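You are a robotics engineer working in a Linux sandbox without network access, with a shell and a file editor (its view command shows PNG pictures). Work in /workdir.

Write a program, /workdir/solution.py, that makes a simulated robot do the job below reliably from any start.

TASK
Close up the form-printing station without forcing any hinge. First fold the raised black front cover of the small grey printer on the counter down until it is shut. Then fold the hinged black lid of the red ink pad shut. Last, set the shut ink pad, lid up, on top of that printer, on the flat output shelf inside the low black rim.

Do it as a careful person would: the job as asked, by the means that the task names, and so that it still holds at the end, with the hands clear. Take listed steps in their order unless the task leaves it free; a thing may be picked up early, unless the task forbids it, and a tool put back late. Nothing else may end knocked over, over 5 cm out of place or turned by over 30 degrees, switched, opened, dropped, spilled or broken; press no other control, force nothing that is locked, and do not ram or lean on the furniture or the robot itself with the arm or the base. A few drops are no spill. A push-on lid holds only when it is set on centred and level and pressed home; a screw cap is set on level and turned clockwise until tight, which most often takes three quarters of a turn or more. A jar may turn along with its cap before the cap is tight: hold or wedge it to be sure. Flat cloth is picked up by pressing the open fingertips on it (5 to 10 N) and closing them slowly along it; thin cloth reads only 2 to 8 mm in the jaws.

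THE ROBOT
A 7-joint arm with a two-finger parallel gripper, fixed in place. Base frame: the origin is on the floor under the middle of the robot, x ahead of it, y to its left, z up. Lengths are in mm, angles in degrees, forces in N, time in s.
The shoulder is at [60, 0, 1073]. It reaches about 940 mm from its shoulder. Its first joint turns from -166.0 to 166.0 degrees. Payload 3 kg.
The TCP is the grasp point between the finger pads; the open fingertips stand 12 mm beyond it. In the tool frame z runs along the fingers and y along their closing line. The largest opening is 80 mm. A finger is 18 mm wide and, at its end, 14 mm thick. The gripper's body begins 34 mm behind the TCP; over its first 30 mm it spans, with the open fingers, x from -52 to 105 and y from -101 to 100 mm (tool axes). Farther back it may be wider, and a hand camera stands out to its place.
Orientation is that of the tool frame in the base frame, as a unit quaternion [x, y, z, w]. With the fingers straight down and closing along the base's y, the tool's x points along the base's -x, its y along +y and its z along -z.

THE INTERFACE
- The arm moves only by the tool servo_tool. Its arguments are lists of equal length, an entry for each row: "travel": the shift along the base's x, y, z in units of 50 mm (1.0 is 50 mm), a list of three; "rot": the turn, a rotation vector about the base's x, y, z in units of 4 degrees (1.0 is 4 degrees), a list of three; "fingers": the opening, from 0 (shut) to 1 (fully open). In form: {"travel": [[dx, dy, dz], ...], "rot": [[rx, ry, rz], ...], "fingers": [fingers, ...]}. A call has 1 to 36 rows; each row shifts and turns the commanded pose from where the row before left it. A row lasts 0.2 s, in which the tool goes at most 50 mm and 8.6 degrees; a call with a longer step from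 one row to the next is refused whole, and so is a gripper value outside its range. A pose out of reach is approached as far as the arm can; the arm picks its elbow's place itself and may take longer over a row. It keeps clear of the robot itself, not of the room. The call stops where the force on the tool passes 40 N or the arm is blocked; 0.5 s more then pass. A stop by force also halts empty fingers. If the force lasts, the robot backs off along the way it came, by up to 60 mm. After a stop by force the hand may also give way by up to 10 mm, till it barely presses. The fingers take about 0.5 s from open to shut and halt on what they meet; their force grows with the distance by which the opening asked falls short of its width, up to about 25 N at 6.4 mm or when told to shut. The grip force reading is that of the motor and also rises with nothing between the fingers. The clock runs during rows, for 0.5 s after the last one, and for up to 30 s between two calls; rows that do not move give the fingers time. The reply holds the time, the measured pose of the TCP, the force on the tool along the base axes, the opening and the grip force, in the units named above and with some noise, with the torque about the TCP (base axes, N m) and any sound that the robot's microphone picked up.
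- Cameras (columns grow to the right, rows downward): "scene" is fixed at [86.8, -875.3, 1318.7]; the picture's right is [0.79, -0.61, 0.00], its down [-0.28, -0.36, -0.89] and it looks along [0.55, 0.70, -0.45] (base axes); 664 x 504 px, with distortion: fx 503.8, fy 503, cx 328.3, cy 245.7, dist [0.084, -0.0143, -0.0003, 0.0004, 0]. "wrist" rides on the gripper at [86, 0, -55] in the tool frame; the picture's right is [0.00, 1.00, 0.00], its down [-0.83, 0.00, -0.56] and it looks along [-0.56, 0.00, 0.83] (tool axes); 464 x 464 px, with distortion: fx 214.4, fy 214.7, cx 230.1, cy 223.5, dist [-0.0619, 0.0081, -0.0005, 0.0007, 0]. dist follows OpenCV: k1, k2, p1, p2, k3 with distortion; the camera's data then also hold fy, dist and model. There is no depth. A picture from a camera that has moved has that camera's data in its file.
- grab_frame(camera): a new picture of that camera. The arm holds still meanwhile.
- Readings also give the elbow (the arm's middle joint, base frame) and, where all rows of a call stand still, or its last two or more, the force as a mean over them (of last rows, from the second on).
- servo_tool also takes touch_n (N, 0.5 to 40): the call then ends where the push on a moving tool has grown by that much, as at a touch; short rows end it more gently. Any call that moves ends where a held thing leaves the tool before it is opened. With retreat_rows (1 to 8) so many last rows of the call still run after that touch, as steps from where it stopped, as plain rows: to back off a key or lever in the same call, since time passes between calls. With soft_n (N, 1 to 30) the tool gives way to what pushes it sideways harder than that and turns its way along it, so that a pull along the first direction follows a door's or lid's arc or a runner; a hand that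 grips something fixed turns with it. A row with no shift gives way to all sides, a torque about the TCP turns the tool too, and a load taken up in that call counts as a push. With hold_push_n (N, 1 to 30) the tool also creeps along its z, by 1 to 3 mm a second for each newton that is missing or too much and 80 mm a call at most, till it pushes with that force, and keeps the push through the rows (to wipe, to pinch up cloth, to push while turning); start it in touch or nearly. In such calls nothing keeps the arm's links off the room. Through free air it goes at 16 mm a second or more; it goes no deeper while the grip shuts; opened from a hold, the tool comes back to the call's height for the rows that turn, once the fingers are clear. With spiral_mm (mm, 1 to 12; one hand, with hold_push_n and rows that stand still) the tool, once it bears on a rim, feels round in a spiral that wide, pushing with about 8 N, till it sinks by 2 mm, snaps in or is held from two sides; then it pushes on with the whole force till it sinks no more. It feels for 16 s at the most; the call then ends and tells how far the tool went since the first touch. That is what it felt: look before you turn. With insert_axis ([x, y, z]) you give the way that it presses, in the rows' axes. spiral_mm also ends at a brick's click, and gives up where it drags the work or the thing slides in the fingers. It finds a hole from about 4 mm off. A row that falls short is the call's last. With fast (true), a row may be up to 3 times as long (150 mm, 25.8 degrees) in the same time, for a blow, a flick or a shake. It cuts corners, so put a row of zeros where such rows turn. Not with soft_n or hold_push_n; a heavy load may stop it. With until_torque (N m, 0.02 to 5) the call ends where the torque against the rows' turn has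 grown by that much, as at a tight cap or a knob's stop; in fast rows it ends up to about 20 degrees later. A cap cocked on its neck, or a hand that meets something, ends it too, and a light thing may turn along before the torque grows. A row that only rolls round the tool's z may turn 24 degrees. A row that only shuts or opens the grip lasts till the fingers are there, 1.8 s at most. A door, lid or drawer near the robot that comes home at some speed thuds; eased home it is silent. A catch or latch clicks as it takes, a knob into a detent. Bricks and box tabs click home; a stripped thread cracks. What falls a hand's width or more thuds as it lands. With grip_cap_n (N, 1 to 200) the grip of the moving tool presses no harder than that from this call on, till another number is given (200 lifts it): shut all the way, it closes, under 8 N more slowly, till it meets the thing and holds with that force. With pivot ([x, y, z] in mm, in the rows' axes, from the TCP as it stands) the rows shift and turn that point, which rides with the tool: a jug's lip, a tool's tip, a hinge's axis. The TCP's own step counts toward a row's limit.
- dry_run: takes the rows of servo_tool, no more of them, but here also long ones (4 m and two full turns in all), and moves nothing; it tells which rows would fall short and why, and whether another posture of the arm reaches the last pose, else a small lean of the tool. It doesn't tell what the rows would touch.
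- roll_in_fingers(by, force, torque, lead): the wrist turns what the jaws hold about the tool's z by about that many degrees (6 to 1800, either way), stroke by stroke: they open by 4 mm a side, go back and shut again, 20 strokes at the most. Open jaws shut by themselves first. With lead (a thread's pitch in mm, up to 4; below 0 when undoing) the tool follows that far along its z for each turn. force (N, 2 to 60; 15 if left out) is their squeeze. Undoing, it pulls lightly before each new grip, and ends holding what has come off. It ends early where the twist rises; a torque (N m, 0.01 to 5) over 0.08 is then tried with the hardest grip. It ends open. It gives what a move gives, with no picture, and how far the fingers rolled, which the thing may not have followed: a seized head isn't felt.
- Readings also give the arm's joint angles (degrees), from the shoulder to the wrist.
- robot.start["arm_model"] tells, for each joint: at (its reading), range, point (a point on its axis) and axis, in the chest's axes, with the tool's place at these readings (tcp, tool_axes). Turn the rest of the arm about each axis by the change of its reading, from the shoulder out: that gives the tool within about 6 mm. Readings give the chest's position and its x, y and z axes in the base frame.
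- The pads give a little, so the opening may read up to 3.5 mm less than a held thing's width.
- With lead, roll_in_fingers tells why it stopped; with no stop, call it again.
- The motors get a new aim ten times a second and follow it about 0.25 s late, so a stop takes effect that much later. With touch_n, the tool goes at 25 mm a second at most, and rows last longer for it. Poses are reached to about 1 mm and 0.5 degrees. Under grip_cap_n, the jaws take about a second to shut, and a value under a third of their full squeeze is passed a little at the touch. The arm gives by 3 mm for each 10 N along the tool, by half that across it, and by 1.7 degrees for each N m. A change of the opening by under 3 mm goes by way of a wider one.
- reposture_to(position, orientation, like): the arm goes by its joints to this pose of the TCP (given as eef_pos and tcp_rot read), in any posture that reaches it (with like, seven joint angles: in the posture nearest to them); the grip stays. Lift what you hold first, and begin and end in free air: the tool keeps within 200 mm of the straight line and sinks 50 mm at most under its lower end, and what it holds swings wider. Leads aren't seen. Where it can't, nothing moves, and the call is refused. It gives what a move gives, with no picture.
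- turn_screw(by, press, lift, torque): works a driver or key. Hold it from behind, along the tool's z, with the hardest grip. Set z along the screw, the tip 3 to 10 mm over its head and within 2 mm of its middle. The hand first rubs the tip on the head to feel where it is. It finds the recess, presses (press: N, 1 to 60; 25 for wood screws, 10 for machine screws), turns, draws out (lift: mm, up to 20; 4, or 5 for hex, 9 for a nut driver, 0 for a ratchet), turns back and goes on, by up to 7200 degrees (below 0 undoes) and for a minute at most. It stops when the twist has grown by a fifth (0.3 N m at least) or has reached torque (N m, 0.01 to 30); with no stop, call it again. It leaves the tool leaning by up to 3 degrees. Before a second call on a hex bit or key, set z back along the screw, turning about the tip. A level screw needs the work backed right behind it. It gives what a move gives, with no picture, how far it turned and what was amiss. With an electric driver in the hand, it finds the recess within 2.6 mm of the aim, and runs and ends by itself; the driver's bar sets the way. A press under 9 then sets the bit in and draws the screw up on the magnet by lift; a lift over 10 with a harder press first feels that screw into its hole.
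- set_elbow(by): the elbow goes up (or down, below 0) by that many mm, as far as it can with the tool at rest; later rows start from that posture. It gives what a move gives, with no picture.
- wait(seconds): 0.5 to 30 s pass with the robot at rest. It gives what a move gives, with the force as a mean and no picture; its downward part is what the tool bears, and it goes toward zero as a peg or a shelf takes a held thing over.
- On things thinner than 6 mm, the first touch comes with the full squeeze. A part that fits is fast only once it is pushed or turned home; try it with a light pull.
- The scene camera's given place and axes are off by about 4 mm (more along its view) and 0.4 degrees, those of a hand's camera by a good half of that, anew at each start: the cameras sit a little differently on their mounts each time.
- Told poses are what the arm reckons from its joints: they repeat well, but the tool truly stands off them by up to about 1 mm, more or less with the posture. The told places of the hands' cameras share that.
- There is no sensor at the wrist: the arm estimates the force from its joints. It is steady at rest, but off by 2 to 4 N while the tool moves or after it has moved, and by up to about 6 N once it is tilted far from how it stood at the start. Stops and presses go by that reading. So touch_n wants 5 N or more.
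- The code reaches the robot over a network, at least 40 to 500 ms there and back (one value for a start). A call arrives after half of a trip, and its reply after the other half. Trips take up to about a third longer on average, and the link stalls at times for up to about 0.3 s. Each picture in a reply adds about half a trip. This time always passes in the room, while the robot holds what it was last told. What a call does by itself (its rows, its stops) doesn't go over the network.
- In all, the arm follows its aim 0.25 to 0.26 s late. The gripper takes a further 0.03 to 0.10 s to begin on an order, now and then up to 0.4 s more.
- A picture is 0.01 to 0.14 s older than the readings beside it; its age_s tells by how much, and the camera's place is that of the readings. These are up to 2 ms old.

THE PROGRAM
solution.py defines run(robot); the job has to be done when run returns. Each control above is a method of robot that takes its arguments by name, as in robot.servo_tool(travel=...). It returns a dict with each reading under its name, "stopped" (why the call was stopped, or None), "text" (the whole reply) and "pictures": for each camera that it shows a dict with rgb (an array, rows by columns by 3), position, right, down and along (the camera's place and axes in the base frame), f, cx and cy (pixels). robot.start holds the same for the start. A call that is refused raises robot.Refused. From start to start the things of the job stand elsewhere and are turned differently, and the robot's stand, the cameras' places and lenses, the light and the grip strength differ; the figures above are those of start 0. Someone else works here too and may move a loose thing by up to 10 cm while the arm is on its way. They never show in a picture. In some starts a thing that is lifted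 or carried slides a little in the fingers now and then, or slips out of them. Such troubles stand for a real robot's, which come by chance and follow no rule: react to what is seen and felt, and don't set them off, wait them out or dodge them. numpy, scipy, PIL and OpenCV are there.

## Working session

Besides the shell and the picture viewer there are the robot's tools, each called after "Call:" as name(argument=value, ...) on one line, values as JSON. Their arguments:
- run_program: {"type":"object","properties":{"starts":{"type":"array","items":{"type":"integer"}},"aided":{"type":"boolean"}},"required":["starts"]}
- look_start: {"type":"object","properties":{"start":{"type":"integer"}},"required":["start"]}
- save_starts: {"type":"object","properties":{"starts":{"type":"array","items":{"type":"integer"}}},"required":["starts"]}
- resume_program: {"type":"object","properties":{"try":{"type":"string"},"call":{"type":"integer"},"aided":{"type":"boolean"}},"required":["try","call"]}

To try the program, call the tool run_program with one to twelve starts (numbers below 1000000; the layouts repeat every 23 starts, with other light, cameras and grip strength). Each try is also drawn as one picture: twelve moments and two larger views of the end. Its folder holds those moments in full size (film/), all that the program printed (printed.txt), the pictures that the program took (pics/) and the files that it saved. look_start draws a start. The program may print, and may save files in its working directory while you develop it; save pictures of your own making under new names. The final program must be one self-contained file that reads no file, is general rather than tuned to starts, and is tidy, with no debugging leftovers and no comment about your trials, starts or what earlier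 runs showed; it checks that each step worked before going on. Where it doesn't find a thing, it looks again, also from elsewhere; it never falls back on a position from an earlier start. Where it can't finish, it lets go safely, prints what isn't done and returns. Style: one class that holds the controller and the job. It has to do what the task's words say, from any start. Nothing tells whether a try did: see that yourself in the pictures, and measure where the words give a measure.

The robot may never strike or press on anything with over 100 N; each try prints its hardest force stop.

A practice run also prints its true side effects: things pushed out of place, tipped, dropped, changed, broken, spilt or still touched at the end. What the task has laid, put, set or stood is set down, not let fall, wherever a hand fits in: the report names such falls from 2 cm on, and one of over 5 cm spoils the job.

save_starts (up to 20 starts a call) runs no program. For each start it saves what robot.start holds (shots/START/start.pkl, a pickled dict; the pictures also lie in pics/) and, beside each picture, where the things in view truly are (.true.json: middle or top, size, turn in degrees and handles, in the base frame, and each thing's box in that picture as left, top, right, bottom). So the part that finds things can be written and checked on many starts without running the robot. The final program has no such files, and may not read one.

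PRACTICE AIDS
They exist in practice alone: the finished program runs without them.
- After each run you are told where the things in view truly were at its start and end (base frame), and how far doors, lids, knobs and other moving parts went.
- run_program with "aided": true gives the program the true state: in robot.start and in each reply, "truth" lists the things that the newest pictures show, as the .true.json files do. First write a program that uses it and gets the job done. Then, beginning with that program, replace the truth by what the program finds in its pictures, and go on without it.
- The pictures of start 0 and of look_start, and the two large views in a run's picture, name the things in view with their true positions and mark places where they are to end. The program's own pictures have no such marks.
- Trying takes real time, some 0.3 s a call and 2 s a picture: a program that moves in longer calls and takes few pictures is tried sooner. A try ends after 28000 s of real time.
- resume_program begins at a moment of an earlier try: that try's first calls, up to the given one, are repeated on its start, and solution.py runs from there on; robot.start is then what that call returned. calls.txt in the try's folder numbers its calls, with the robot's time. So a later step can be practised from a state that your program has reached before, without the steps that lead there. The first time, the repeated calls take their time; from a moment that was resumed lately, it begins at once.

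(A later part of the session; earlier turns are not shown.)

```bash
cd /workdir && sed -n 330,680p sol.py
```

```text
        """Bring back a wrist that has bent over the wrong way, from where no straight move leads to a grip."""
        joints = self.joints()
        if joints[5] < 5 and abs(joints[4]) > 60:
            plain = np.array([joints[0], 0, joints[2], 135, 0, 50, joints[6]])
            path = [self.arm(between)[:2] for between in np.linspace(joints, plain, 36)[1:]]
            if self.clearance(path, self.gap, self.movables()).min() > 15:
                self.follow(self.chain([self.pose(), *path], 40), rest=2)

    def raise_elbow(self):
        """Undo the elbow's sideways drift; for use in free air."""
        if abs(self.joints()[2]) > 35:
            self.reading = self.robot.set_elbow(by=100)

    # ------------------------------------------------------------------ pictures

    def view(self, picture, mounted=True):
        """A picture with its camera's pose, the hand in front of it, and its light and red channels."""
        rgb = cv2.GaussianBlur(picture["rgb"].astype(np.float32), (0, 0), 0.6)
        position, rotation = self.pose()
        if mounted:
            place, axes = position + rotation @ self.mount[0], self.mount[1] @ rotation.T
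        else:
            place = self.axes.T @ (picture["position"] - self.origin)
            axes = np.array([picture["right"], picture["down"], picture["along"]]) @ self.axes
        hand = [*self.finger_boxes(self.reading["finger_gap"]), self.box(*HAND[0])]
        hand = self.placed([(middle, turn, half + 2) for middle, turn, half in hand], position, rotation)
        return dict(picture, place=place, axes=axes, hand=hand, light=np.log(rgb[..., 1] + 40),
                    red=2 * np.clip(rgb[..., 0] - 1.4 * rgb[..., 1:].max(-1), 0, None) / (rgb[..., 0] + 30))

    def snap(self):
        return self.view(self.robot.grab_frame(camera="wrist")["pictures"]["wrist"])

    def look(self, target, eye, spins=range(0, 360, 30)):
        """Bring the wrist camera to `eye` and take a picture of `target`; None if it can't get there."""
        ray = (target - eye) / np.linalg.norm(target - eye)
        lean = -ray[:2] / max(np.hypot(*ray[:2]), 1e-9) * np.degrees(np.arccos(-ray[2]))
        rotations = sorted((self.tool(spin, lean) @ self.turn(Y, 18) for spin in spins), key=self.roll_cost)
        poses = [(eye - rotation @ CAMERA, rotation) for rotation in rotations]
        room = self.clearance(poses, self.gap, self.movables())
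        plan = self.first_workable((dict(poses=[pose]) for pose, free in zip(poses, room) if free > 18), self.gap)
        if not plan or self.follow(plan["way"], rest=2):
            return None
        view = self.snap()
        self.straighten_wrist()
        return view

    @staticmethod
    def project(view, points):
        seen = (points - view["place"]) @ view["axes"].T
        x, y = np.moveaxis(seen[..., :2] / np.maximum(seen[..., 2:], 1e-3), -1, 0).clip(-2, 2)
        k1, k2, p1, p2, k3 = view["dist"]
        r = x * x + y * y
        scale = 1 + r * (k1 + r * (k2 + r * k3))
        return np.stack([view["cx"] + view["f"] * (x * scale + 2 * p1 * x * y + p2 * (r + 2 * x * x)),
                         view["cy"] + view["fy"] * (y * scale + 2 * p2 * x * y + p1 * (r + 2 * y * y))], -1)

    @staticmethod
    def sample(image, pixels):
        return map_coordinates(image, [pixels[..., 1], pixels[..., 0]], order=1, mode="nearest")

    def visible(self, view, points, screens=()):
        """Which points are in the picture and hidden neither by the hand nor by the given boxes."""
        pixels = self.project(view, points)
        seen = ((pixels > 2) & (pixels < np.array(view["light"].shape[::-1]) - 3)).all(-1)
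        for middle, axes, half in [*view["hand"], *screens]:
            eye, ray = (view["place"] - middle) @ axes, (points - view["place"]) @ axes + 1e-9
            ends = np.stack([(-half - eye) / ray, (half - eye) / ray])
            enters, leaves = ends.min(0).max(-1), ends.max(0).min(-1)
            seen &= (enters > leaves) | (leaves < 0) | (enters > 1)
        return seen

    def scan(self, view, channel, area, step, yaws, rate):
        """Rate every place and heading in a level box, seen from above: (score, place, yaw), best first."""
        centre, _, half = area
        count = int((np.linalg.norm(half) + 70) / step)
        steps = np.arange(-count, count + 1) * step
        offsets = np.stack([*np.meshgrid(steps, steps), np.zeros((len(steps),) * 2)], -1)
        seen = self.visible(view, centre + offsets)
        allowed = (seen & (abs(offsets) <= half).all(-1)).astype(np.uint8)
        if not allowed.any():
            return []
        plane = self.sample(view[channel], self.project(view, centre + offsets))
        plane[~seen] = np.median(plane[seen])
        found = []
        for yaw in yaws:
            warp = cv2.getRotationMatrix2D((count, count), float(yaw), 1)
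            rating = rate(cv2.warpAffine(plane, warp, plane.shape, borderMode=cv2.BORDER_REPLICATE))
            _, score, _, (column, row) = cv2.minMaxLoc(rating, cv2.warpAffine(allowed, warp, plane.shape))
            found.append((score, centre + self.turn(UP, yaw) @ [column - count, row - count, 0] * step, float(yaw)))
        return sorted(found, key=lambda entry: -entry[0])

    def edges(self, view, boxes, screens=(), glossy=False):
        """The visible pieces of the boxes' joint outline: (points, outward directions in the picture, doubt).

        Doubt is what an edge counts that shows the wrong way round. Glossy boxes may be lighter than
        what lies behind them, and they also show the edges between their faces.
        """
        points, normals, doubts = [np.zeros((0, 4, 3))], [np.zeros((0, 4, 2))], []
        for index, (middle, axes, half) in enumerate(boxes):
            eye = (view["place"] - middle) @ axes
            others = [*boxes[:index], *boxes[index + 1:]]
            for k, a, b in itertools.product(range(3), (-1, 1), (-1, 1)):
                i, j = (k + 1) % 3, (k + 2) % 3
                faces = int(a * eye[i] > half[i]) + int(b * eye[j] > half[j])
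                if not 1 <= faces <= 1 + glossy or half[k] < 5:
                    continue
                count = 4 * int(np.clip(half[k] / 8, 1, 9))
                along = ((np.arange(count).reshape(-1, 4, 1) + 0.5) * 2 / count - 1) * half[k]
                edge = middle + a * half[i] * axes[:, i] + b * half[j] * axes[:, j] + along * axes[:, k]
                out = np.cross(axes[:, k], edge[0, 0] - view["place"])
                out *= np.sign(out @ (edge[0, 0] - middle)) / np.linalg.norm(out)
                beside = edge + 2 * out
                behind = 2 * beside - view["place"]
                edge = edge[(self.visible(view, beside, screens) & self.visible(view, behind, others)).all(1)]
                pixels = self.project(view, edge)
                normal = (self.project(view, edge + axes[:, k]) - pixels)[..., ::-1] * [1, -1]
                normal *= np.sign((normal * (self.project(view, edge + out) - pixels)).sum(-1, keepdims=True))
                points.append(edge)
                normals.append(normal / (np.linalg.norm(normal, axis=-1, keepdims=True) + 1e-9))
                doubts += [faces / 2 if glossy else -1] * len(edge)
        return np.concatenate(points), np.concatenate(normals), np.array(doubts)

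    def contrast(self, view, channel, points, normals, reach):
        """How much darker, or redder, the picture is just inside each piece of edge than just outside."""
        pixels = self.project(view, points)
        outside, inside = (self.sample(view[channel], pixels + side * reach * normals).mean(-1) for side in (1, -1))
        return outside - inside if channel == "light" else inside - outside

    def align(self, view, outlines, pivot, span, turn_span, least):
        """Shift and turn outlines, level, onto the picture's edges: (shift, turn, share that fits).

        The share is out of the pieces in sight, but out of no fewer than `least`.
        """
        doubts = np.hstack([outline[3] for outline in outlines])
        outer = doubts < 1
        if outer.sum() < 4:
            return np.zeros(3), 0.0, 0.0
        moves = np.array(list(itertools.product(np.linspace(-1, 1, 7), repeat=3))) * [span, span, turn_span]
        pixel = np.linalg.norm(pivot - view["place"]) / view["f"]
        best = np.zeros(3)
        for scale in (1, 0.5, 0.25, 0.1, 0.04):
            trials = best + moves * scale
            turns = self.turn(-UP, trials[:, 2])[:, None]
            pivots = pivot + (trials * [1, 1, 0])[:, None, None]
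            reach = max(1.3, 0.3 * span * scale / pixel)
            steps = np.hstack([self.contrast(view, channel, (points - pivot) @ turns + pivots, normals, reach)
                               for channel, points, normals, _ in outlines])
            index = np.tanh(np.maximum(steps, -doubts * steps)[:, outer] / 0.5).sum(1).argmax()
            best = trials[index]
        fitting = (steps[index] > 0.1) + np.maximum(doubts, 0) * (steps[index] < -0.2)
        return best * [1, 1, 0], best[2], float(fitting[outer].sum() / max(outer.sum(), least))

    # ------------------------------------------------------------------ finding things

    def calibrate_camera(self):
        """Find where the wrist camera really sits, by the edges of the open fingers' dark pads."""
        view = self.view(self.robot.start["pictures"]["wrist"], mounted=False)
        position, rotation = self.pose()
        edges = np.array([np.linspace(*ends, 12) for ends in FINGER_EDGES]) + Y * self.reading["finger_gap"] / 2
        points = position + np.concatenate([edges * [1, -1, 1], edges]).reshape(-1, 1, 3) @ rotation.T
        outward = np.repeat([[[-1, 0]], [[1, 0]]], len(points) // 2, 0)
        moves = np.array(list(itertools.product(np.linspace(-1, 1, 9), repeat=3)))
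        best = np.zeros(3)
        for span in (10, 5, 2.5, 1.2, 0.6):
            trials = best + span * moves
            steps = self.contrast(view, "light", points - trials[:, None, None], outward, max(1, span / 2))
            best = trials[np.tanh(steps / 0.5).sum(1).argmax()]
        self.mount = (view["place"] + best - position) @ rotation, view["axes"] @ rotation

    def fit_printer(self, view, origin, yaw, span):
        """Refine a guess at the station frame: (share of the marks that fits, origin, yaw)."""
        middle = np.array([-100, 0, SHELF_Z])
        for span in (span, 5):
            marks = self.placed([self.box(*corners) for corners in MARKS], origin, self.turn(UP, yaw))
            pivot = origin + self.turn(UP, yaw) @ middle
            shift, turn, share = self.align(view, [("light", *self.edges(view, marks))], pivot, span, span / 4, 44)
            yaw += turn
            origin = pivot + shift - self.turn(UP, yaw) @ middle
        return share, origin, yaw

    def spot_printer(self, view, radius):
        """Search for the long dark slot in a plain light top, with the dark front beside it."""
        def rate(plane):
            groove = np.minimum(np.roll(plane, 2, 1), np.roll(plane, -2, 1)) - plane
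            slot = cv2.blur(cv2.dilate(groove, np.ones((1, 3))).clip(0, 0.2), (1, 77)) / 0.2
            shade = cv2.blur(plane, (11, 61))
            front = (np.roll(shade, -9, 1) - np.roll(shade, -30, 1)).clip(0, 0.5) / 0.5
            rough = cv2.blur(abs(plane - np.roll(plane, 1, 1)).clip(0, 0.2), (5, 51)) / 0.2
            return slot * front - np.roll(rough, 6, 1) - np.roll(rough, -6, 1)

        base = -self.axes.T @ self.origin
        area = self.box((-radius, -radius, SHELF_Z), (radius, radius, SHELF_Z))
        slots = [(slot, yaw) for _, slot, yaw in self.scan(view, "light", area, 4, range(0, 360, 3), rate)
                 if (slot - base) @ self.turn(UP, yaw)[:, 1] > 300 and np.hypot(*(slot - base)[:2]) < 1050]
        fits = [self.fit_printer(view, slot - self.turn(UP, yaw) @ [-75, along, SHELF_Z], yaw, 20)
                for slot, yaw in slots[:3] for along in (-60, -30, 0, 30, 60)]
        return max(fits, key=lambda fit: fit[0], default=(0, None, None))

    def set_frame(self, origin, yaw):
        """Take a pose given in the present frame as the station frame."""
        self.origin, self.axes = self.origin + self.axes @ origin, self.axes @ self.turn(UP, yaw)
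        cover = self.cover()
        front = self.placed([self.box((-8, -179, -60), (100, 200, -1))], cover["hinge"], cover["axes"])
        self.surfaces = [self.box(*corners) for corners in SURFACES] + front
        self.obstacles = [self.box(*corners) for corners in OBSTACLES]

    def overviews(self):
        """The start's pictures, then pictures from high up, outward from where the scene camera looks."""
        scene = self.robot.start["pictures"]["scene"]
        yield from [self.view(self.robot.start["pictures"]["wrist"]), self.view(scene, mounted=False)]
        aim = scene["position"] + scene["along"] * (850 - scene["position"][2]) / scene["along"][2]
        for aside in (0, 40, -40, 80, -80):
            heading = np.degrees(np.arctan2(aim[1], aim[0])) + aside
            out = self.turn(UP, heading) @ X
            view = self.look(750 * out + 850 * UP, 450 * out + 1280 * UP, [heading + 180])
            if view:
                yield view

    def find_station(self):
        self.calibrate_camera()
        for overview in self.overviews():
            share, origin, yaw = self.spot_printer(overview, 1000)
            if share < 0.6:
                continue
            self.set_frame(origin, yaw)
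            self.set_gap(0)
            for eye in ([-20, -200, 1180], [-70, -260, 1170]):
                view = self.look(np.array([-20, -70, SHELF_Z]), np.array(eye, float), [-90])
                if not view:
                    continue
                share, origin, yaw = self.spot_printer(view, 220)
                if share > 0.75 and np.linalg.norm(origin) < 120:
                    self.set_frame(origin, yaw)
                    return
            self.origin, self.axes = np.zeros(3), np.eye(3)
            self.surfaces, self.obstacles = [], []
        raise RuntimeError("the printer wasn't found")

    def lid_angle(self, views, pad, angles):
        """The angle at which the lid's edges stand out most in these views: (their strength, that angle)."""
        def strength(view, angle):
            *base, lid = self.pad_boxes(dict(pad, angle=angle))
            points, normals, doubts = self.edges(view, [lid], base, True)
            steps = self.contrast(view, "light", points, normals, 1.5)
            return (np.tanh(np.maximum(steps, -doubts * steps) / 0.25) - 0.3).sum()

        return max((sum(strength(view, angle) for view in views), float(angle)) for angle in angles)

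    def fit_pad(self, view, pad, span, by_lid=False):
        """Refine a guess at the ink pad's place; `share` tells how much of its outline the picture shows."""
        for span in (span, 3):
            *base, lid = self.pad_boxes(pad)
            outlines = [("red", *self.edges(view, base[:1], [lid, *self.cover_boxes()]))]
            if by_lid or not base:
                outlines.append(("light", *self.edges(view, [*base[1:], lid], self.cover_boxes(), True)))
            shift, turn, share = self.align(view, outlines, pad["foot"], span, 0.8 * span, 15)
            pad = dict(pad, foot=pad["foot"] + shift, yaw=pad["yaw"] + turn, share=share)
        return pad

    def spot_pad(self, view, area, other_views=()):
        """Search a level area for the open pad's red felt, or else for the shut pad's oblong top."""
        def red(plane):
            return cv2.blur(plane, (51, 31))

        def oblong(plane):
            sides = []
            for axis, half, length in ((0, 18, (45, 1)), (1, 27, (1, 29))):
                step = cv2.blur(np.roll(plane, 2, axis) - np.roll(plane, -2, axis), length)
                sides += [np.roll(np.tanh(np.maximum(way * step, -0.4 * way * step) / 0.3), way * half, axis)
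                          for way in (1, -1)]
            rough = cv2.blur(abs(cv2.Laplacian(plane, -1)), (47, 29))
            return np.mean(sides, 0) + np.min(sides, 0) - 10 * rough

        middle, axes, half = self.box(*area)
        fits = []
        for score, felt, yaw in self.scan(view, "red", (middle + 10 * UP, axes, half), 2, range(0, 180, 4), red)[:1]:
            for side in (0, 180) if score > 0.08 else ():
                pad = dict(foot=felt - 10 * UP, yaw=yaw + side, angle=90)
                for span, angles in ((14, np.arange(8, 179, 3)), (6, np.arange(8, 179, 2)), (3, None)):
                    pad = self.fit_pad(view, pad, span)
                    angles = pad["angle"] + np.arange(-3, 3.1, 0.5) if angles is None else angles
                    strength, pad["angle"] = self.lid_angle([view, *other_views], pad, angles)
                fits.append((strength + 20 * pad["share"], self.fit_pad(view, pad, 3, by_lid=True)))
        if not fits:
            tops = self.scan(view, "light", (middle + 16 * UP, axes, half), 2, range(0, 180, 4), oblong)
            for _, top, yaw in tops[:3]:
                pad = self.fit_pad(view, dict(foot=top - 16 * UP, yaw=yaw, angle=0), 6)
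                fits.append((pad["share"], pad))
        return max(fits, key=lambda fit: fit[0])[1] if fits else None

    def find_pad(self, skip=0):
        """Look for the ink pad from above, and from other sides until its outline is plain.

        The first `skip` viewpoints are left for last. An open lid is always looked at from two places.
        A shut pad looks alike from both sides, so its hinge is taken to have stayed on the side where it was.
        """
        areas = (FREE_COUNTER, PRINTER_TOP) if self.pose()[0][0] > 0 else (PRINTER_TOP, FREE_COUNTER)
        viewpoints = np.roll(list(zip(COUNTER_EYES, PRINTER_EYES)), -skip, 0)
        for eyes, area in itertools.product(viewpoints, areas):
            around = self.box(*area)[0]
            view = self.look(around, around + eyes[int(area == PRINTER_TOP)])
            pad = view and self.spot_pad(view, area)
            if pad and pad["angle"] > 0:
                looks = (self.look(pad["foot"] + 35 * UP, pad["foot"] + eye) for eye in np.roll(LID_EYES, -skip, 0))
                pad = self.spot_pad(view, area, list(itertools.islice(filter(None, looks), 1)))
            if pad and pad["share"] > 0.7:
                if self.pad and pad["angle"] == 0:
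                    pad["yaw"] = self.pad["yaw"] + self.skew(pad["yaw"] - self.pad["yaw"])
                self.pad = pad
                self.raise_elbow()
                return pad
        raise RuntimeError("the ink pad isn't to be seen")

    def apart(self, pad, other):
        return np.linalg.norm(pad["foot"] - other["foot"]) + abs(self.skew(pad["yaw"] - other["yaw"]))

    def pad_stayed(self, tolerance):
        """Look once more from close by, in case the pad was moved while the arm came.

        The look is held to less where it has raised a false alarm about the same place before.
        """
        pad = self.fit_pad(self.snap(), self.pad, 8, by_lid=True)
        alarms = sum(self.apart(self.pad, doubted) < 4 and abs(self.pad["angle"] - doubted["angle"]) < 6
                     for doubted in self.doubted)
        if pad["share"] > 0.5 - 0.17 * alarms and self.apart(pad, self.pad) < tolerance + 4 * alarms:
            return self.pad if alarms else pad
        self.doubted.append(self.pad)
        return None

    # ------------------------------------------------------------------ folding a flap

    def fingertip_on(self, flap, angle, radius, offset, rotations):
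        """Poses at which the shut fingers rest on a flap's outer face, their tip coming this near the hinge."""
        axes = flap["axes"] @ self.turn(-Y, angle)
        length, _, face = flap["panel"][0] + flap["panel"][2]
        frames = np.transpose(rotations, (0, 2, 1)) @ axes
        points = self.skin(self.finger_boxes(0), 6)
        outward = radius - (points[points[:, 2] > 11] @ frames)[..., 0].min(1)
        points = points @ frames
        depth = np.where(points[..., 0] + outward[:, None] < length + 1, -points[..., 2], -np.inf).max(1)
        local = np.column_stack([outward, offset - 10 * frames[:, 2, 1], face + depth])
        return list(zip(flap["hinge"] + local @ axes.T, rotations))

    def fold_options(self, flap, angles, radii, offsets, others):
        """Ways to get behind a flap and push it through `angles`, the roomiest and plainest first."""
        leans = np.array([(0, 0)] + [size * self.turn(UP, toward)[:2, 0] for size in (12, 24, 35, 45)
                                     for toward in range(0, 360, 45)])
        spins = np.arange(0, 360, 15)
        rotations = np.array([self.tool(spin, lean) for spin in spins for lean in leans])
        behind = (flap["axes"] @ self.turn(-Y, angles[0]))[:, 2]
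        above = UP - 1.2 * min(0, behind @ UP + 0.3) * behind
```

```bash
cd /workdir && sed -n 680,980p sol.py
```

```text
        above = UP - 1.2 * min(0, behind @ UP + 0.3) * behind

        def room(poses, angle, shift=0):
            poses = [(position + shift, rotation) for position, rotation in poses]
            return self.clearance(poses, 0, [*others, self.flap_box(flap, angle)], touching=True)

        def entry_room(poses, margin):
            return np.min([room(poses, angles[0], margin * behind + rise * above) for rise in (0, 30)], 0)

        ranked = []
        for offset, dislike in offsets:
            first, last = (self.fingertip_on(flap, angles[end], radii[end], offset, rotations) for end in (0, -1))
            glancing = np.clip(0.75 + rotations[:, :, 2] @ flap["axes"][:, 2], 0, None)
            values = np.minimum([entry_room(first, 9), room(last, 0)], 16) - [0 * glancing, 20 * glancing]
            values = values.reshape(2, len(spins), -1) - 0.12 * np.hypot(*leans.T)
            for spin, worth, choice in zip(spins, values.max(2).T, values.argmax(2).T):
                worth = min(worth) + 0.3 * max(worth) - dislike - self.roll_cost(self.tool(spin))
                ranked.append((worth, offset, spin, leans[choice]))
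        for _, offset, spin, ends in sorted(ranked, key=lambda entry: -entry[0]):
            arc = [self.fingertip_on(flap, angle, radius, offset, self.tool(spin, lean)[None])[0]
                   for angle, radius, lean in zip(angles, radii, np.linspace(*ends, len(angles)))]
            spare, margin = max((min(entry_room(arc[:1], margin)[0], margin), margin) for margin in range(4, 15, 2))
            spare = min(spare, *(room([pose], angle)[0] for pose, angle in zip(arc, angles)))
            if spare > 3.5:
                entry = [(arc[0][0] + margin * behind + rise * above, arc[0][1]) for rise in (30, 0)]
                yield dict(poses=entry + arc, room=spare)

    def fold(self, flap, plan, slack, still_there=lambda: True):
        """Get behind the flap, push it along its arc and ease it home; true if it stops as a shut flap does."""
        hover, entry, *arc, shut = plan["poses"]
        if self.follow(plan["way"], rest=2) or not still_there():
            return False
        if self.move(entry, 5, touch_n=8) or not still_there():
            self.move(hover, 10)
            return False
        off_face = flap["axes"][:, 2]
        home = False
        if not self.follow(self.chain([entry, *arc, (shut[0] + 5 * off_face, shut[1])], 5), touch_n=9):
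            touched = self.move((shut[0] - 7 * off_face, shut[1]), 0.4, rest=0, touch_n=5)
            home = bool(touched) and (self.pose()[0] - shut[0]) @ off_face < slack
        self.shift(25 * off_face - 25 * self.pose()[1][:, 2], 12)
        return home

    def shut_cover(self):
        cover = self.cover()
        self.set_gap(0)
        angles = np.linspace(108, 0, 13)
        for _ in range(3):
            self.cover_angle = 100
            options = self.fold_options(cover, angles, np.linspace(68, 58, 13), [(-110, 0)], [self.box(*PAD_ROOM)])
            plan = self.first_workable(options, 0)
            if plan and self.fold(cover, plan, 4):
                self.cover_angle = 0
                return
        raise RuntimeError("the printer's cover wouldn't shut")

    def lid_options(self, pad):
        """Ways to fold the pad's lid; in the later ones, the fingertip reaches less far behind it."""
        angles = np.linspace(pad["angle"], 0, 13)
        for radii in ((46, 48, 62), (46, 52, 66)):
            yield from self.fold_options(self.lid(pad), angles, np.interp(angles, [0, 35, 75], radii),
                                         [(0, 0), (-30, 4), (30, 4)], self.cover_boxes())

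    def shut_lid(self):
        """Fold the lid until the pad is seen to be shut; with no room behind the lid, draw the pad out first."""
        pad = self.find_pad()
        for attempt in range(1, 9):
            if pad["angle"] == 0:
                break
            self.set_gap(0)
            plan = self.first_workable(self.lid_options(pad), 0)
            if not plan:
                self.slide_pad(pad)
            elif self.fold(self.lid(pad), plan, 2, lambda: self.pad_stayed(max(5, plan["room"] - 3))):
                self.pad = dict(pad, angle=0)
            pad = self.find_pad(skip=attempt if self.pad["angle"] else 0)
        if pad["angle"] > 0:
            raise RuntimeError("the ink pad's lid wouldn't shut")

    # ------------------------------------------------------------------ shelving the pad

    def grips(self, yaw):
        """Grips across the pad's middle, in its own frame, that can set it on the shelf with this heading.

        Those are liked best that keep the hand upright and out of the paper stack's way.
        """
        grips = []
        for side, tilt, y in itertools.product((0, 180), range(-40, 41, 5), (0, -25, -48)):
            rotation = self.tool(side) @ self.turn(Y, tilt)
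            position = UP * (1 + 12 * abs(rotation[2, 2]) + 8.5 * abs(rotation[2, 0]))
            release = (np.array([-127, y, SHELF_Z]) + position, self.turn(UP, yaw) @ rotation)
            if self.stretch(release) < WRIST_REACH and self.clearance([release], OPEN, [], touching=True)[0] > 1:
                dislike = 0.1 * abs(tilt) + 0.04 * abs(y) + 0.06 * max((self.hand_points @ release[1][1]).max(), 55)
                grips.append(dict(position=position, rotation=rotation, release=release, dislike=dislike))
        return grips

    def grasps(self, grips, pad):
        """The grips as poses on this pad, with their room and worth, best first."""
        axes = self.turn(UP, pad["yaw"])
        poses = [(pad["foot"] + axes @ grip["position"], axes @ grip["rotation"]) for grip in grips]
        rooms = self.clearance(poses, OPEN, self.cover_boxes(), touching=True)
        return sorted((dict(grip, poses=[self.backed(pose, 45), pose], room=room, worth=min(room, 12) - grip["dislike"])
                       for grip, pose, room in zip(grips, poses, rooms)), key=lambda grasp: -grasp["worth"])

    def pad_in_hand(self, grip):
        body = (UP * PAD_HALF[2] - grip["position"], np.eye(3), PAD_HALF)
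        return self.placed([body], np.zeros(3), grip["rotation"].T)

    def plan_carry(self, joints, start, goal, held):
        """Rows that lift the pad, turn it while low, raise it well inside the counter's edge and bring it over."""
        between = []
        if start[0][2] < SHELF_Z:
            for y in range(-95, -150, -5):
                shaft = [(np.array([ROOMY_PLACE[0], y, end[0][2]]) + LIFT, goal[1]) for end in (start, goal)]
                if self.clearance(self.line(*shaft, 20), OPEN, [], held=held).min() > 10:
                    break
            between = [*shaft, (goal[0] + LIFT + 60 * X, goal[1])]
        stops = [(start[0] + LIFT, start[1]), *between, (goal[0] + HOVER, goal[1])]
        path = self.line((start[0] + HOVER, start[1]), stops[0], 12) + stops[:1]
        joints = self.rehearse(joints, path)
        for first, last in zip(stops, stops[1:]):
            way = joints is not None and self.route(joints, first, last, OPEN, held)
            if not way:
                return None
            path, joints = path + way[0], way[1]
        return path if self.rehearse(joints, [goal]) is not None else None

    def plan_grasp(self, pad, yaw, least_room):
        """The best grasp from which the pad has a short way to the shelf, well inside the counter's edge."""
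        best = None
        for grasp in [grasp for grasp in self.grasps(self.grips(yaw), pad) if grasp["room"] > least_room]:
            if best and best["worth"] > grasp["worth"] - 0.5:
                break
            hover, pose = grasp["poses"]
            way = self.route(self.joints(), self.pose(), hover, OPEN)
            joints = way and self.rehearse(way[1], self.line(hover, pose, 25))
            carry = joints is not None and self.plan_carry(joints, pose, grasp["release"], self.pad_in_hand(grasp))
            if carry:
                overhang = sum(max(COUNTER_EDGE + 50 - row[0][1], 0) for row in carry)
                worth = grasp["worth"] - 0.008 * overhang - 0.08 * max(len(carry) - 50, 0)
                if not best or worth > best["worth"]:
                    best = dict(grasp, way=way[0], carry=carry, worth=worth)
        return best

    def slide_options(self, pad, goal, gap):
        """Ways to press the fingertips on the pad and to slide it to the goal, best first."""
        boxes = self.pad_boxes(pad)
        top = boxes[0][0] + UP * boxes[0][2][2]
        tips = self.skin(self.finger_boxes(gap), 30)
        leans = [(0, 0)] if gap else [(0, 0), (12, 0), (12, 15), (24, 15), (35, 20)]
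        spins = [pad["yaw"] - 90, pad["yaw"] + 90] if gap else range(0, 360, 15)
        options = []
        for (lean, nearer), spin in itertools.product(leans, spins):
            rotation = self.tool(spin, (0, -lean))
            points = tips @ rotation.T
            lowest = points[points[:, 2] < points[:, 2].min() + 1].mean(0)
            press = (top - nearer * Y - lowest, rotation)
            end = (press[0] + goal["foot"] - pad["foot"], self.turn(UP, goal["yaw"] - pad["yaw"]) @ rotation)
            stops = [(press[0] + 25 * UP, rotation), press, end]
            room = min(self.clearance(stops[:2], gap, boxes, touching=True).min(),
                       self.clearance(self.chain(stops, 25), gap, self.cover_boxes(), touching=True).min())
            if room > 3:
                worth = min(room, 16) - 0.15 * (lean + nearer) - self.roll_cost(rotation)
                options.append(dict(poses=stops, worth=worth))
        return sorted(options, key=lambda option: -option["worth"])

    def press(self, pose):
        """Lower the fingertips until they bear lightly on the pad; true if they do so near this pose."""
        early = self.move((pose[0] + 4 * UP, pose[1]), 5, touch_n=8)
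        return not early and bool(self.shift(-10 * UP, 0.8, rest=0, touch_n=5))

    def slide_pad(self, pad):
        """Try to slide the pad to where the hand has room around it.

        Fingertips set apart also turn it square; on the counter, its hinge had best go away from the robot.
        """
        if pad["foot"][2] > COUNTER_Z:
            foot, skews = np.array([-105, -40, SHELF_Z]), [self.skew(pad["yaw"] - 90)]
        else:
            foot, skews = ROOMY_PLACE, [np.clip((pad["yaw"] + 180) % 360 - 180, -115, 115), self.skew(pad["yaw"])]
        for gap, skew in [*((70, skew) for skew in skews), (0, 0)]:
            goal = dict(pad, foot=foot, yaw=pad["yaw"] + TWIST_SLIP * (np.clip(skew, -12, 12) - skew))
            plan = self.first_workable(self.slide_options(pad, goal, gap), gap)
            if plan:
                break
        else:
            return
        self.set_gap(gap)
        if self.follow(plan["way"], rest=2) or not self.pad_stayed(6 if gap else 10):
            return
        _, press, end = plan["poses"]
        if self.press(press):
            self.move((self.pose()[0] + end[0] - press[0], end[1]), 6, hold_push_n=7, insert_axis=[0, 0, -1])
            self.pad = goal
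        self.shift(35 * UP, 12)

    def holding(self):
        return abs(self.reading["finger_gap"] - 2 * PAD_HALF[1]) < 5

    def take(self, grasp):
        """Bring the open fingers down on both sides of the pad and shut them; true if they hold it."""
        self.set_gap(OPEN)
        pad = not self.follow(grasp["way"], rest=2) and self.pad_stayed(8)
        if not pad:
            return False
        axes = self.turn(UP, pad["yaw"])
        pose = (pad["foot"] + axes @ grasp["position"], axes @ grasp["rotation"])
        self.move(self.backed(pose, 26), 10)
        self.move(pose, 3, touch_n=7)
        if self.pose()[0][2] - pose[0][2] < 3:
            self.set_gap(0)
            if self.holding():
                return True
            self.set_gap(OPEN)
        self.move(self.backed(self.pose(), 45), 12)
        return False

    def carry(self, path):
        """Carry the pad along a path, and put it back if the arm is stopped; true if the pad arrives."""
        start = self.pose()
        if self.follow(path, rest=2) and self.holding():
            reached = np.argmin([np.linalg.norm(row[0] - self.pose()[0]) for row in path])
            self.follow(path[reached::-1])
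            self.set_down(start)
        turned = self.pose()[1] @ start[1].T
        self.pad["yaw"] += np.degrees(np.arctan2(turned[1, 0], turned[0, 0]))
        return self.holding()

    def set_down(self, pose):
        """Lower the pad till it is borne, let go and press its lid home; true if it didn't slip out on the way down.

        A light grip lets a pad that has tipped in the fingers settle flat.
        """
        position, rotation = pose
        self.move((position - 6 * UP, rotation), 1, rest=0, touch_n=5, grip_cap_n=8)
        gently = self.holding() or self.pose()[0][2] < position[2] + 10
        self.pad["foot"] = position * [1, 1, 0] + UP * (SHELF_Z if position[2] > SHELF_Z else COUNTER_Z)
        self.set_gap(OPEN)
        self.shift(50 * UP, 8, grip_cap_n=200)
        if gently:
            self.set_gap(0)
            self.press((self.pose()[0] * [1, 1, 0] + (position[2] + 15) * UP, rotation))
            self.shift(35 * UP, 12)
        return gently

    def on_shelf(self, pad):
        corners = self.skin(self.pad_boxes(pad), 200)[:, :2]
        return pad["angle"] == 0 and (corners > SHELF_LOW).all() and (corners < SHELF_HIGH).all()

    def choose_grasp(self, pad, least_room):
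        """On the printer, the pad is turned the least. From the counter it goes hinge first if it can.

        Should its tray then sag out of the grip, the printer's edge folds it up again.
        """
        if pad["foot"][2] > COUNTER_Z:
            return self.plan_grasp(pad, pad["yaw"] - self.skew(pad["yaw"] - 90), least_room)
        return self.plan_grasp(pad, 90, least_room) or least_room < 3 and self.plan_grasp(pad, -90, least_room)

    def shelve_pad(self):
        least_room, set_gently = 8, False
        for _ in range(12):
            if self.pad["angle"] > 0:
                self.shut_lid()
            if set_gently and self.on_shelf(self.pad):
                return
            grasp = self.choose_grasp(self.pad, least_room)
            if not grasp:
                self.slide_pad(self.pad)
                least_room = max(least_room - 2, 1)
            elif self.take(grasp):
                set_gently = self.carry(grasp["carry"]) and self.set_down(grasp["release"])
                self.lost_hold |= not set_gently
            self.find_pad()
        raise RuntimeError("the ink pad wouldn't be brought inside the rim")

    # ------------------------------------------------------------------ the job

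    def let_go(self):
        """Lower a pad that is still in the hand onto what is under it, and back off."""
        if self.gap == 0 and self.holding():
            self.shift(-300 * UP, 5, touch_n=7)
            self.set_gap(OPEN)
            self.move(self.backed(self.pose(), 45), 12)

    def work(self):
        steps = [("find the printer", self.find_station), ("shut the printer's cover", self.shut_cover),
                 ("shut the ink pad", self.shut_lid), ("set the ink pad on the shelf", self.shelve_pad)]
        for index, (_, step) in enumerate(steps):
            try:
                step()
            except (RuntimeError, self.robot.Refused) as trouble:
                print(f"Stopped: {trouble}. Not done: {'; '.join(name for name, _ in steps[index:])}.")
                self.let_go()
                return
        print("Done: the cover and the ink pad are shut, and the pad lies on the output shelf.")
        if self.lost_hold:
            print("The pad left the fingers on the way and looks alike either way up: check that its lid is on top.")


def run(robot):
    StationCloser(robot).work()
```

```bash
cd /workdir && cat mc2.py && cat dbg.py && cat ed.py && cat lg.sh && ls && cat hook*.py | head -150
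```

```text
from t_plan import *
seed=int(sys.argv[1]);N=int(sys.argv[2])
def grasping(J):
    out='';t=time.time()
    for k in range(4):
        J.look(C,C+[0,-65,240]) or print('NOLOOK');g=J.plan_grasp(J.pad,90,8-2*k)
        if g:break
        a=None
        y0=J.pad['yaw'];J.slide_pad(J.pad);J.pad['yaw']=y0+(J.pad['yaw']-y0)/1.3;out+=f"slid{J.gap}>{(J.pad['yaw']+180)%360-180:.0f} "
    out+=f"grasp {g and round(g['room'])}"
    if g:
        c=np.array([p for p,R in g['carry']]);R=g['release'][1]
        out+=f" rel y{g['release'][0][1]:.0f} cam{R[1,0]:.1f} tilt{R[1,2]:.2f} lowy {c[c[:,2]<830,1].min():.0f} highy {c[c[:,2]>830,1].min():.0f} maxz {c[:,2].max():.0f} n {len(c)} over {0.008*np.maximum(-118-c[:,1],0).sum():.1f} t{time.time()-t:.1f}"
    return out
for i in range(seed,seed+N):
    rng=np.random.default_rng(i);s=i%23;J,pad=job(s)
    while i>=23:
        pad=dict(foot=np.array([rng.uniform(150,300),rng.uniform(-135,-30),760]),yaw=rng.uniform(-180,180),angle=105)
        P=J.skin(J.pad_boxes(pad),10);P=P[P[:,2]>761]
        if J.distance(P,J.obstacles+[J.box((0,-150,760),(121,175,820))]).min()>4:break
    out=f"{i} s{s} {pad['foot'][:2].round()} {(pad['yaw']+180)%360-180:.0f} "
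    try:
        J.look(np.array([-20,-70,931]),np.array([-20,-200,1180.]),[-90])
        J.cover_angle=100;a=np.linspace(108,0,13);P=J.first_workable(J.fold_options(J.cover(),a,np.linspace(68,58,13),[(-110,0)],[J.box(*sol.PAD_ROOM)]),0)
        teleport(J,P['way']+J.chain(P['poses']+[J.backed(P['poses'][-1],45)],20));J.cover_angle=0
        J.look(C,C+[0,-65,240]);J.pad=pad
        any(J.look(pad['foot']+35*UP,pad['foot']+e) for e in sol.LID_EYES)
        P=J.first_workable(J.lid_options(pad),0);out+=f"lid {P and round(P['room'])} "
        if P:teleport(J,P['way']+J.chain(P['poses']+[J.backed(P['poses'][-1],45)],20))
        pad['angle']=0;J.pad_stayed=lambda t:True;mv=J.shift;J.shift=lambda o,st,**k:(mv(o,st),k.get('touch_n'))[1]
        out+=grasping(J)
    except Exception as e: out+=f'ERR {e!r}'
    print(out,flush=True)


# ---- development wrapper
import pickle as _pk, time as _tm
np.set_printoptions(precision=1, suppress=True, linewidth=220, legacy='1.25')
import builtins as _b
_log=open('log.txt','w')
def _p(*a): _b.print(*a,file=_log,flush=True)
class Dbg(StationCloser):
    def __init__(s, robot):
        super().__init__(robot); s.T = {}; s.views = []; s.upd(robot.start); s.lastpad=None
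    def upd(s, r):
        for t in r.get('truth') or []: s.T[t['name']] = t
    def tp(s):
        p = s.T.get('ink pad')
        if not p: return ''
        yaw = np.degrees(np.arctan2(s.axes[1, 0], s.axes[0, 0]))
        return f"TRUE pad {s.axes.T@(np.array(p['centre'])-s.origin)} yaw {(p['yaw']-yaw+180)%360-180:.0f} tilt {p['tilt']} lid {s.T.get('ink pad lid',{}).get('now')} cov {s.T.get('printer cover',{}).get('now')}"
    def follow(s, path, rest=1, **k):
        r = super().follow(path, rest, **k); s.upd(s.reading); d = s.reading
        _p(f"  t{d['time']} n{len(path)} {k or ''} at {s.pose()[0]} err {s.pose()[0]-path[-1][0]} F {s.axes.T@d['contact_force']} gap {d['finger_gap']} q {np.round(d['joint angles']).astype(int)} {s.tp()} {'HEARD '+str(d['heard']) if d.get('heard') else ''} {'STOP '+r[:90] if r else ''}")
        return r
    def raise_elbow(s):
        q=s.joints();super().raise_elbow()
        if abs(q[2])>35:_p('elbow',q,s.joints(),s.reading['text'][:200])
    def snap(s):
        g = s.robot.grab_frame(camera='wrist'); s.upd(g); p = g['pictures']['wrist']
        s.views.append(dict(picture=p, reading={k: v for k, v in s.reading.items() if k not in ('pictures', 'truth')}, origin=s.origin, axes=s.axes, truth=dict(s.T), pad=s.pad, held=s.holding(), tag=s.tag))
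        return s.view(p)
    tag=''
    def set_frame(s, origin, yaw):
        super().set_frame(origin, yaw)
        c = s.T.get('printer cover'); sh = s.T.get('printer output shelf')
        _p('frame', s.origin, round(np.degrees(np.arctan2(s.axes[1, 0], s.axes[0, 0])),2), 'mount', s.mount[0], ('TRUE pivot', s.axes.T@(np.array(c['pivot'])-s.origin), sh and sh['yaw']) if c else '')
    def spot_printer(s,*a):
        r=super().spot_printer(*a);_p('spot_printer',r);return r
    def spot_pad(s, *a):
        r = super().spot_pad(*a); _p('spot_pad', r, s.tp()); s.views[-1]['tag']='spot'; s.views[-1]['fit']=r; s.views[-1]['around']=a[1]; return r
    def pad_stayed(s, tol):
        s.keep=None
        r = super().pad_stayed(tol); _p('stayed', bool(r), s.keep, s.tp()); s.views[-1]['tag']='stay'; s.views[-1]['fit']=s.keep; return r
    def fit_pad(s,*a,**k):
        s.keep=super().fit_pad(*a,**k);return s.keep
    def first_workable(s, o, gap):
        t=_tm.process_time(); r = super().first_workable(o, gap)
        if not r or 'room' in r or 'worth' in r: _p('plan', r and {k: v for k, v in r.items() if k not in ('poses', 'way')}, round(_tm.process_time()-t,1),'s')
        return r
    def plan_grasp(s, p, *a):
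        t=_tm.process_time(); r = super().plan_grasp(p, *a)
        _p('grasp', a, r and (r['position'], r['rotation'][:,2], r['rotation'][:,0], r['release'][0], r['release'][1][:,0], round(float(r['room']),1), len(r['carry'])), round(_tm.process_time()-t,1),'s'); return r
    def straighten_wrist(s):
        q=s.joints();super().straighten_wrist()
        if q[5]<5 and abs(q[4])>60:_p('wrist',q,s.joints())
    def fold(s, flap, plan, *a):
        r = super().fold(flap, plan, *a); _p('fold', r, 'shut pose', plan['poses'][-1][0]); return r
def run(robot):
    j = Dbg(robot); _pk.dump(robot.start, open('start.pkl', 'wb'))
    try: j.work()
    finally: _pk.dump(j.views, open('views.pkl', 'wb'))
import re,sys
def sub(old,new,f='sol.py'):
    s=open(f).read();assert s.count(old)==1,(s.count(old),old[:60]);open(f,'w').write(s.replace(old,new))
def method(name,new,f='sol.py'):
    s=open(f).read();m=re.search(r'^    def %s\(.*?(?=^    def |^    @|^    # ---|^\ndef |\Z)'%name,s,re.S|re.M);assert m,name
    open(f,'w').write(s[:m.start()]+(new.strip('\n')+'\n\n' if new.strip() else '')+s[m.end():])
#!/bin/bash
# compact log
sed -e 's/ q \[[^]]*\]//' -e 's/TRUE pad/P/' -e 's/stopped in row/row/' -e 's/the force on the tool changed by as much.*/touch/' -e "s/array//g" -e 's/\([0-9]\.[0-9][0-9]\)[0-9]*/\1/g' -e 's/  */ /g' -e 's/\[ /[/g' -e "s/'//g" -e 's/ err \[[^]]*\]//' runs/$1/log.txt | cut -c1-${2:-200}
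a.txt
b.txt
ba.pkl
ba.py
base_exp.py
dbg.py
e1.py
e2.py
e3.py
e4.py
e40.py
e41.py
e42.py
e5.py
e50.py
e51.py
e52.py
e6.py
e7.py
e8.py
ed.py
exp.py
hook.py
hook2.py
hook3.py
hook4.py
kin.py
lg.sh
lib.py
m307.png
m312.png
m314.png
mc.py
mc1.txt
mc11.txt
mc12.txt
mc2.py
mont.py
pics
probe.py
probe2.py
pv.py
runs
shots
sm.sh
sol.py
sol_v1.py
sol_v2.py
sol_v3.py
sol_v4.py
sol_v5.py
sol_v6.py
solution.py
st6.pkl
start0
t1.py
t10.py
t11.py
t12.py
t13.py
t14.py
t15.py
t16.py
t17.py
t18.py
t19.py
t2.py
t20.py
t21.py
t22.py
t3.py
t30.py
t31.py
t32.py
t33.py
t34.py
t4.py
t40.py
t41.py
t42.py
t5.py
t6.py
t7.py
t8.py
t9.py
t_plan.py
t_pr.py
tab.py
v
# test hook: the first carry loses the pad at a chosen place
_pc=Dbg.carry
def _carry(s,path):
    s.n=getattr(s,'n',0)+1
    if s.n>1: return _pc(s,path)
    key=min(WHERE,key=lambda k:np.hypot(*(s.origin[:2]-k)))
    x,z=WHERE.get(key,(230,1030));_p('hook',key,x,z)
    i=int(np.argmin([np.hypot(p[0]-x,p[2]-z) for p,R in path]))
    f=s.follow
    def cut(path,rest=1,**k):
        del s.follow
        s.follow(path[:i-1],rest=0);s.gap=77;s.follow(path[i-1:i+1],rest=2);s.gap=0;s.follow([s.pose()],rest=3);return 'lost'
    s.follow=cut
    return _pc(s,path)
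Dbg.carry=_carry
WHERE={(802,376):(230,1020),(750,226):(230,930),(374,-749):(100,1040),(801,325):(30,1040),(833,-229):(-40,1040)}
# test hook: first try reaches less far behind the lid, or draws the open pad out
_lo=Dbg.lid_options
def _opts(s,pad):
    s.k=getattr(s,'k',0)+1
    a=np.linspace(pad['angle'],0,13)
    if s.k>1: return _lo(s,pad)
    if MODE=='tip': return s.fold_options(s.lid(pad),a,np.interp(a,[0,35,75],(46,52,66)),[(0,0),(-30,4),(30,4)],s.cover_boxes())
    return iter(())
Dbg.lid_options=_opts
Dbg.shelve_pad=lambda s:None
# test hook: the last millimetres of a fold in single steps
_mv=Dbg.move
def _move(s,goal,step,**k):
    if step!=0.4: return _mv(s,goal,step,**k)
    rows=s.line(s.pose(),goal,0.8)
    for r in rows[:11]:
        s.follow([r],rest=1)
        if abs(np.array(s.reading['contact_force'])).max()>9:break
    return 'touch'
Dbg.move=_move
Dbg.shelve_pad=lambda s:None
# data collection: the open pad from every viewpoint
def _work(s):
    s.find_station(); s.cover_angle=100
    C=s.box(*FREE_COUNTER)[0]; pad=None
    for i in (0,1,2):
        s.tag=f'c{i}'; v=s.look(C,C+COUNTER_EYES[i])
        if v and not pad: pad=StationCloser.spot_pad(s,v,FREE_COUNTER); s.pad=dict(pad,angle=105)
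    for i,e in enumerate(LID_EYES):
        s.tag=f'l{i}'; s.look(pad['foot']+35*UP,pad['foot']+e)
    s.tag='up'; s.look(np.array([-100,0,1200.]),np.array([-100,-300,1350.]),[-90,90])
Dbg.work=_work
```

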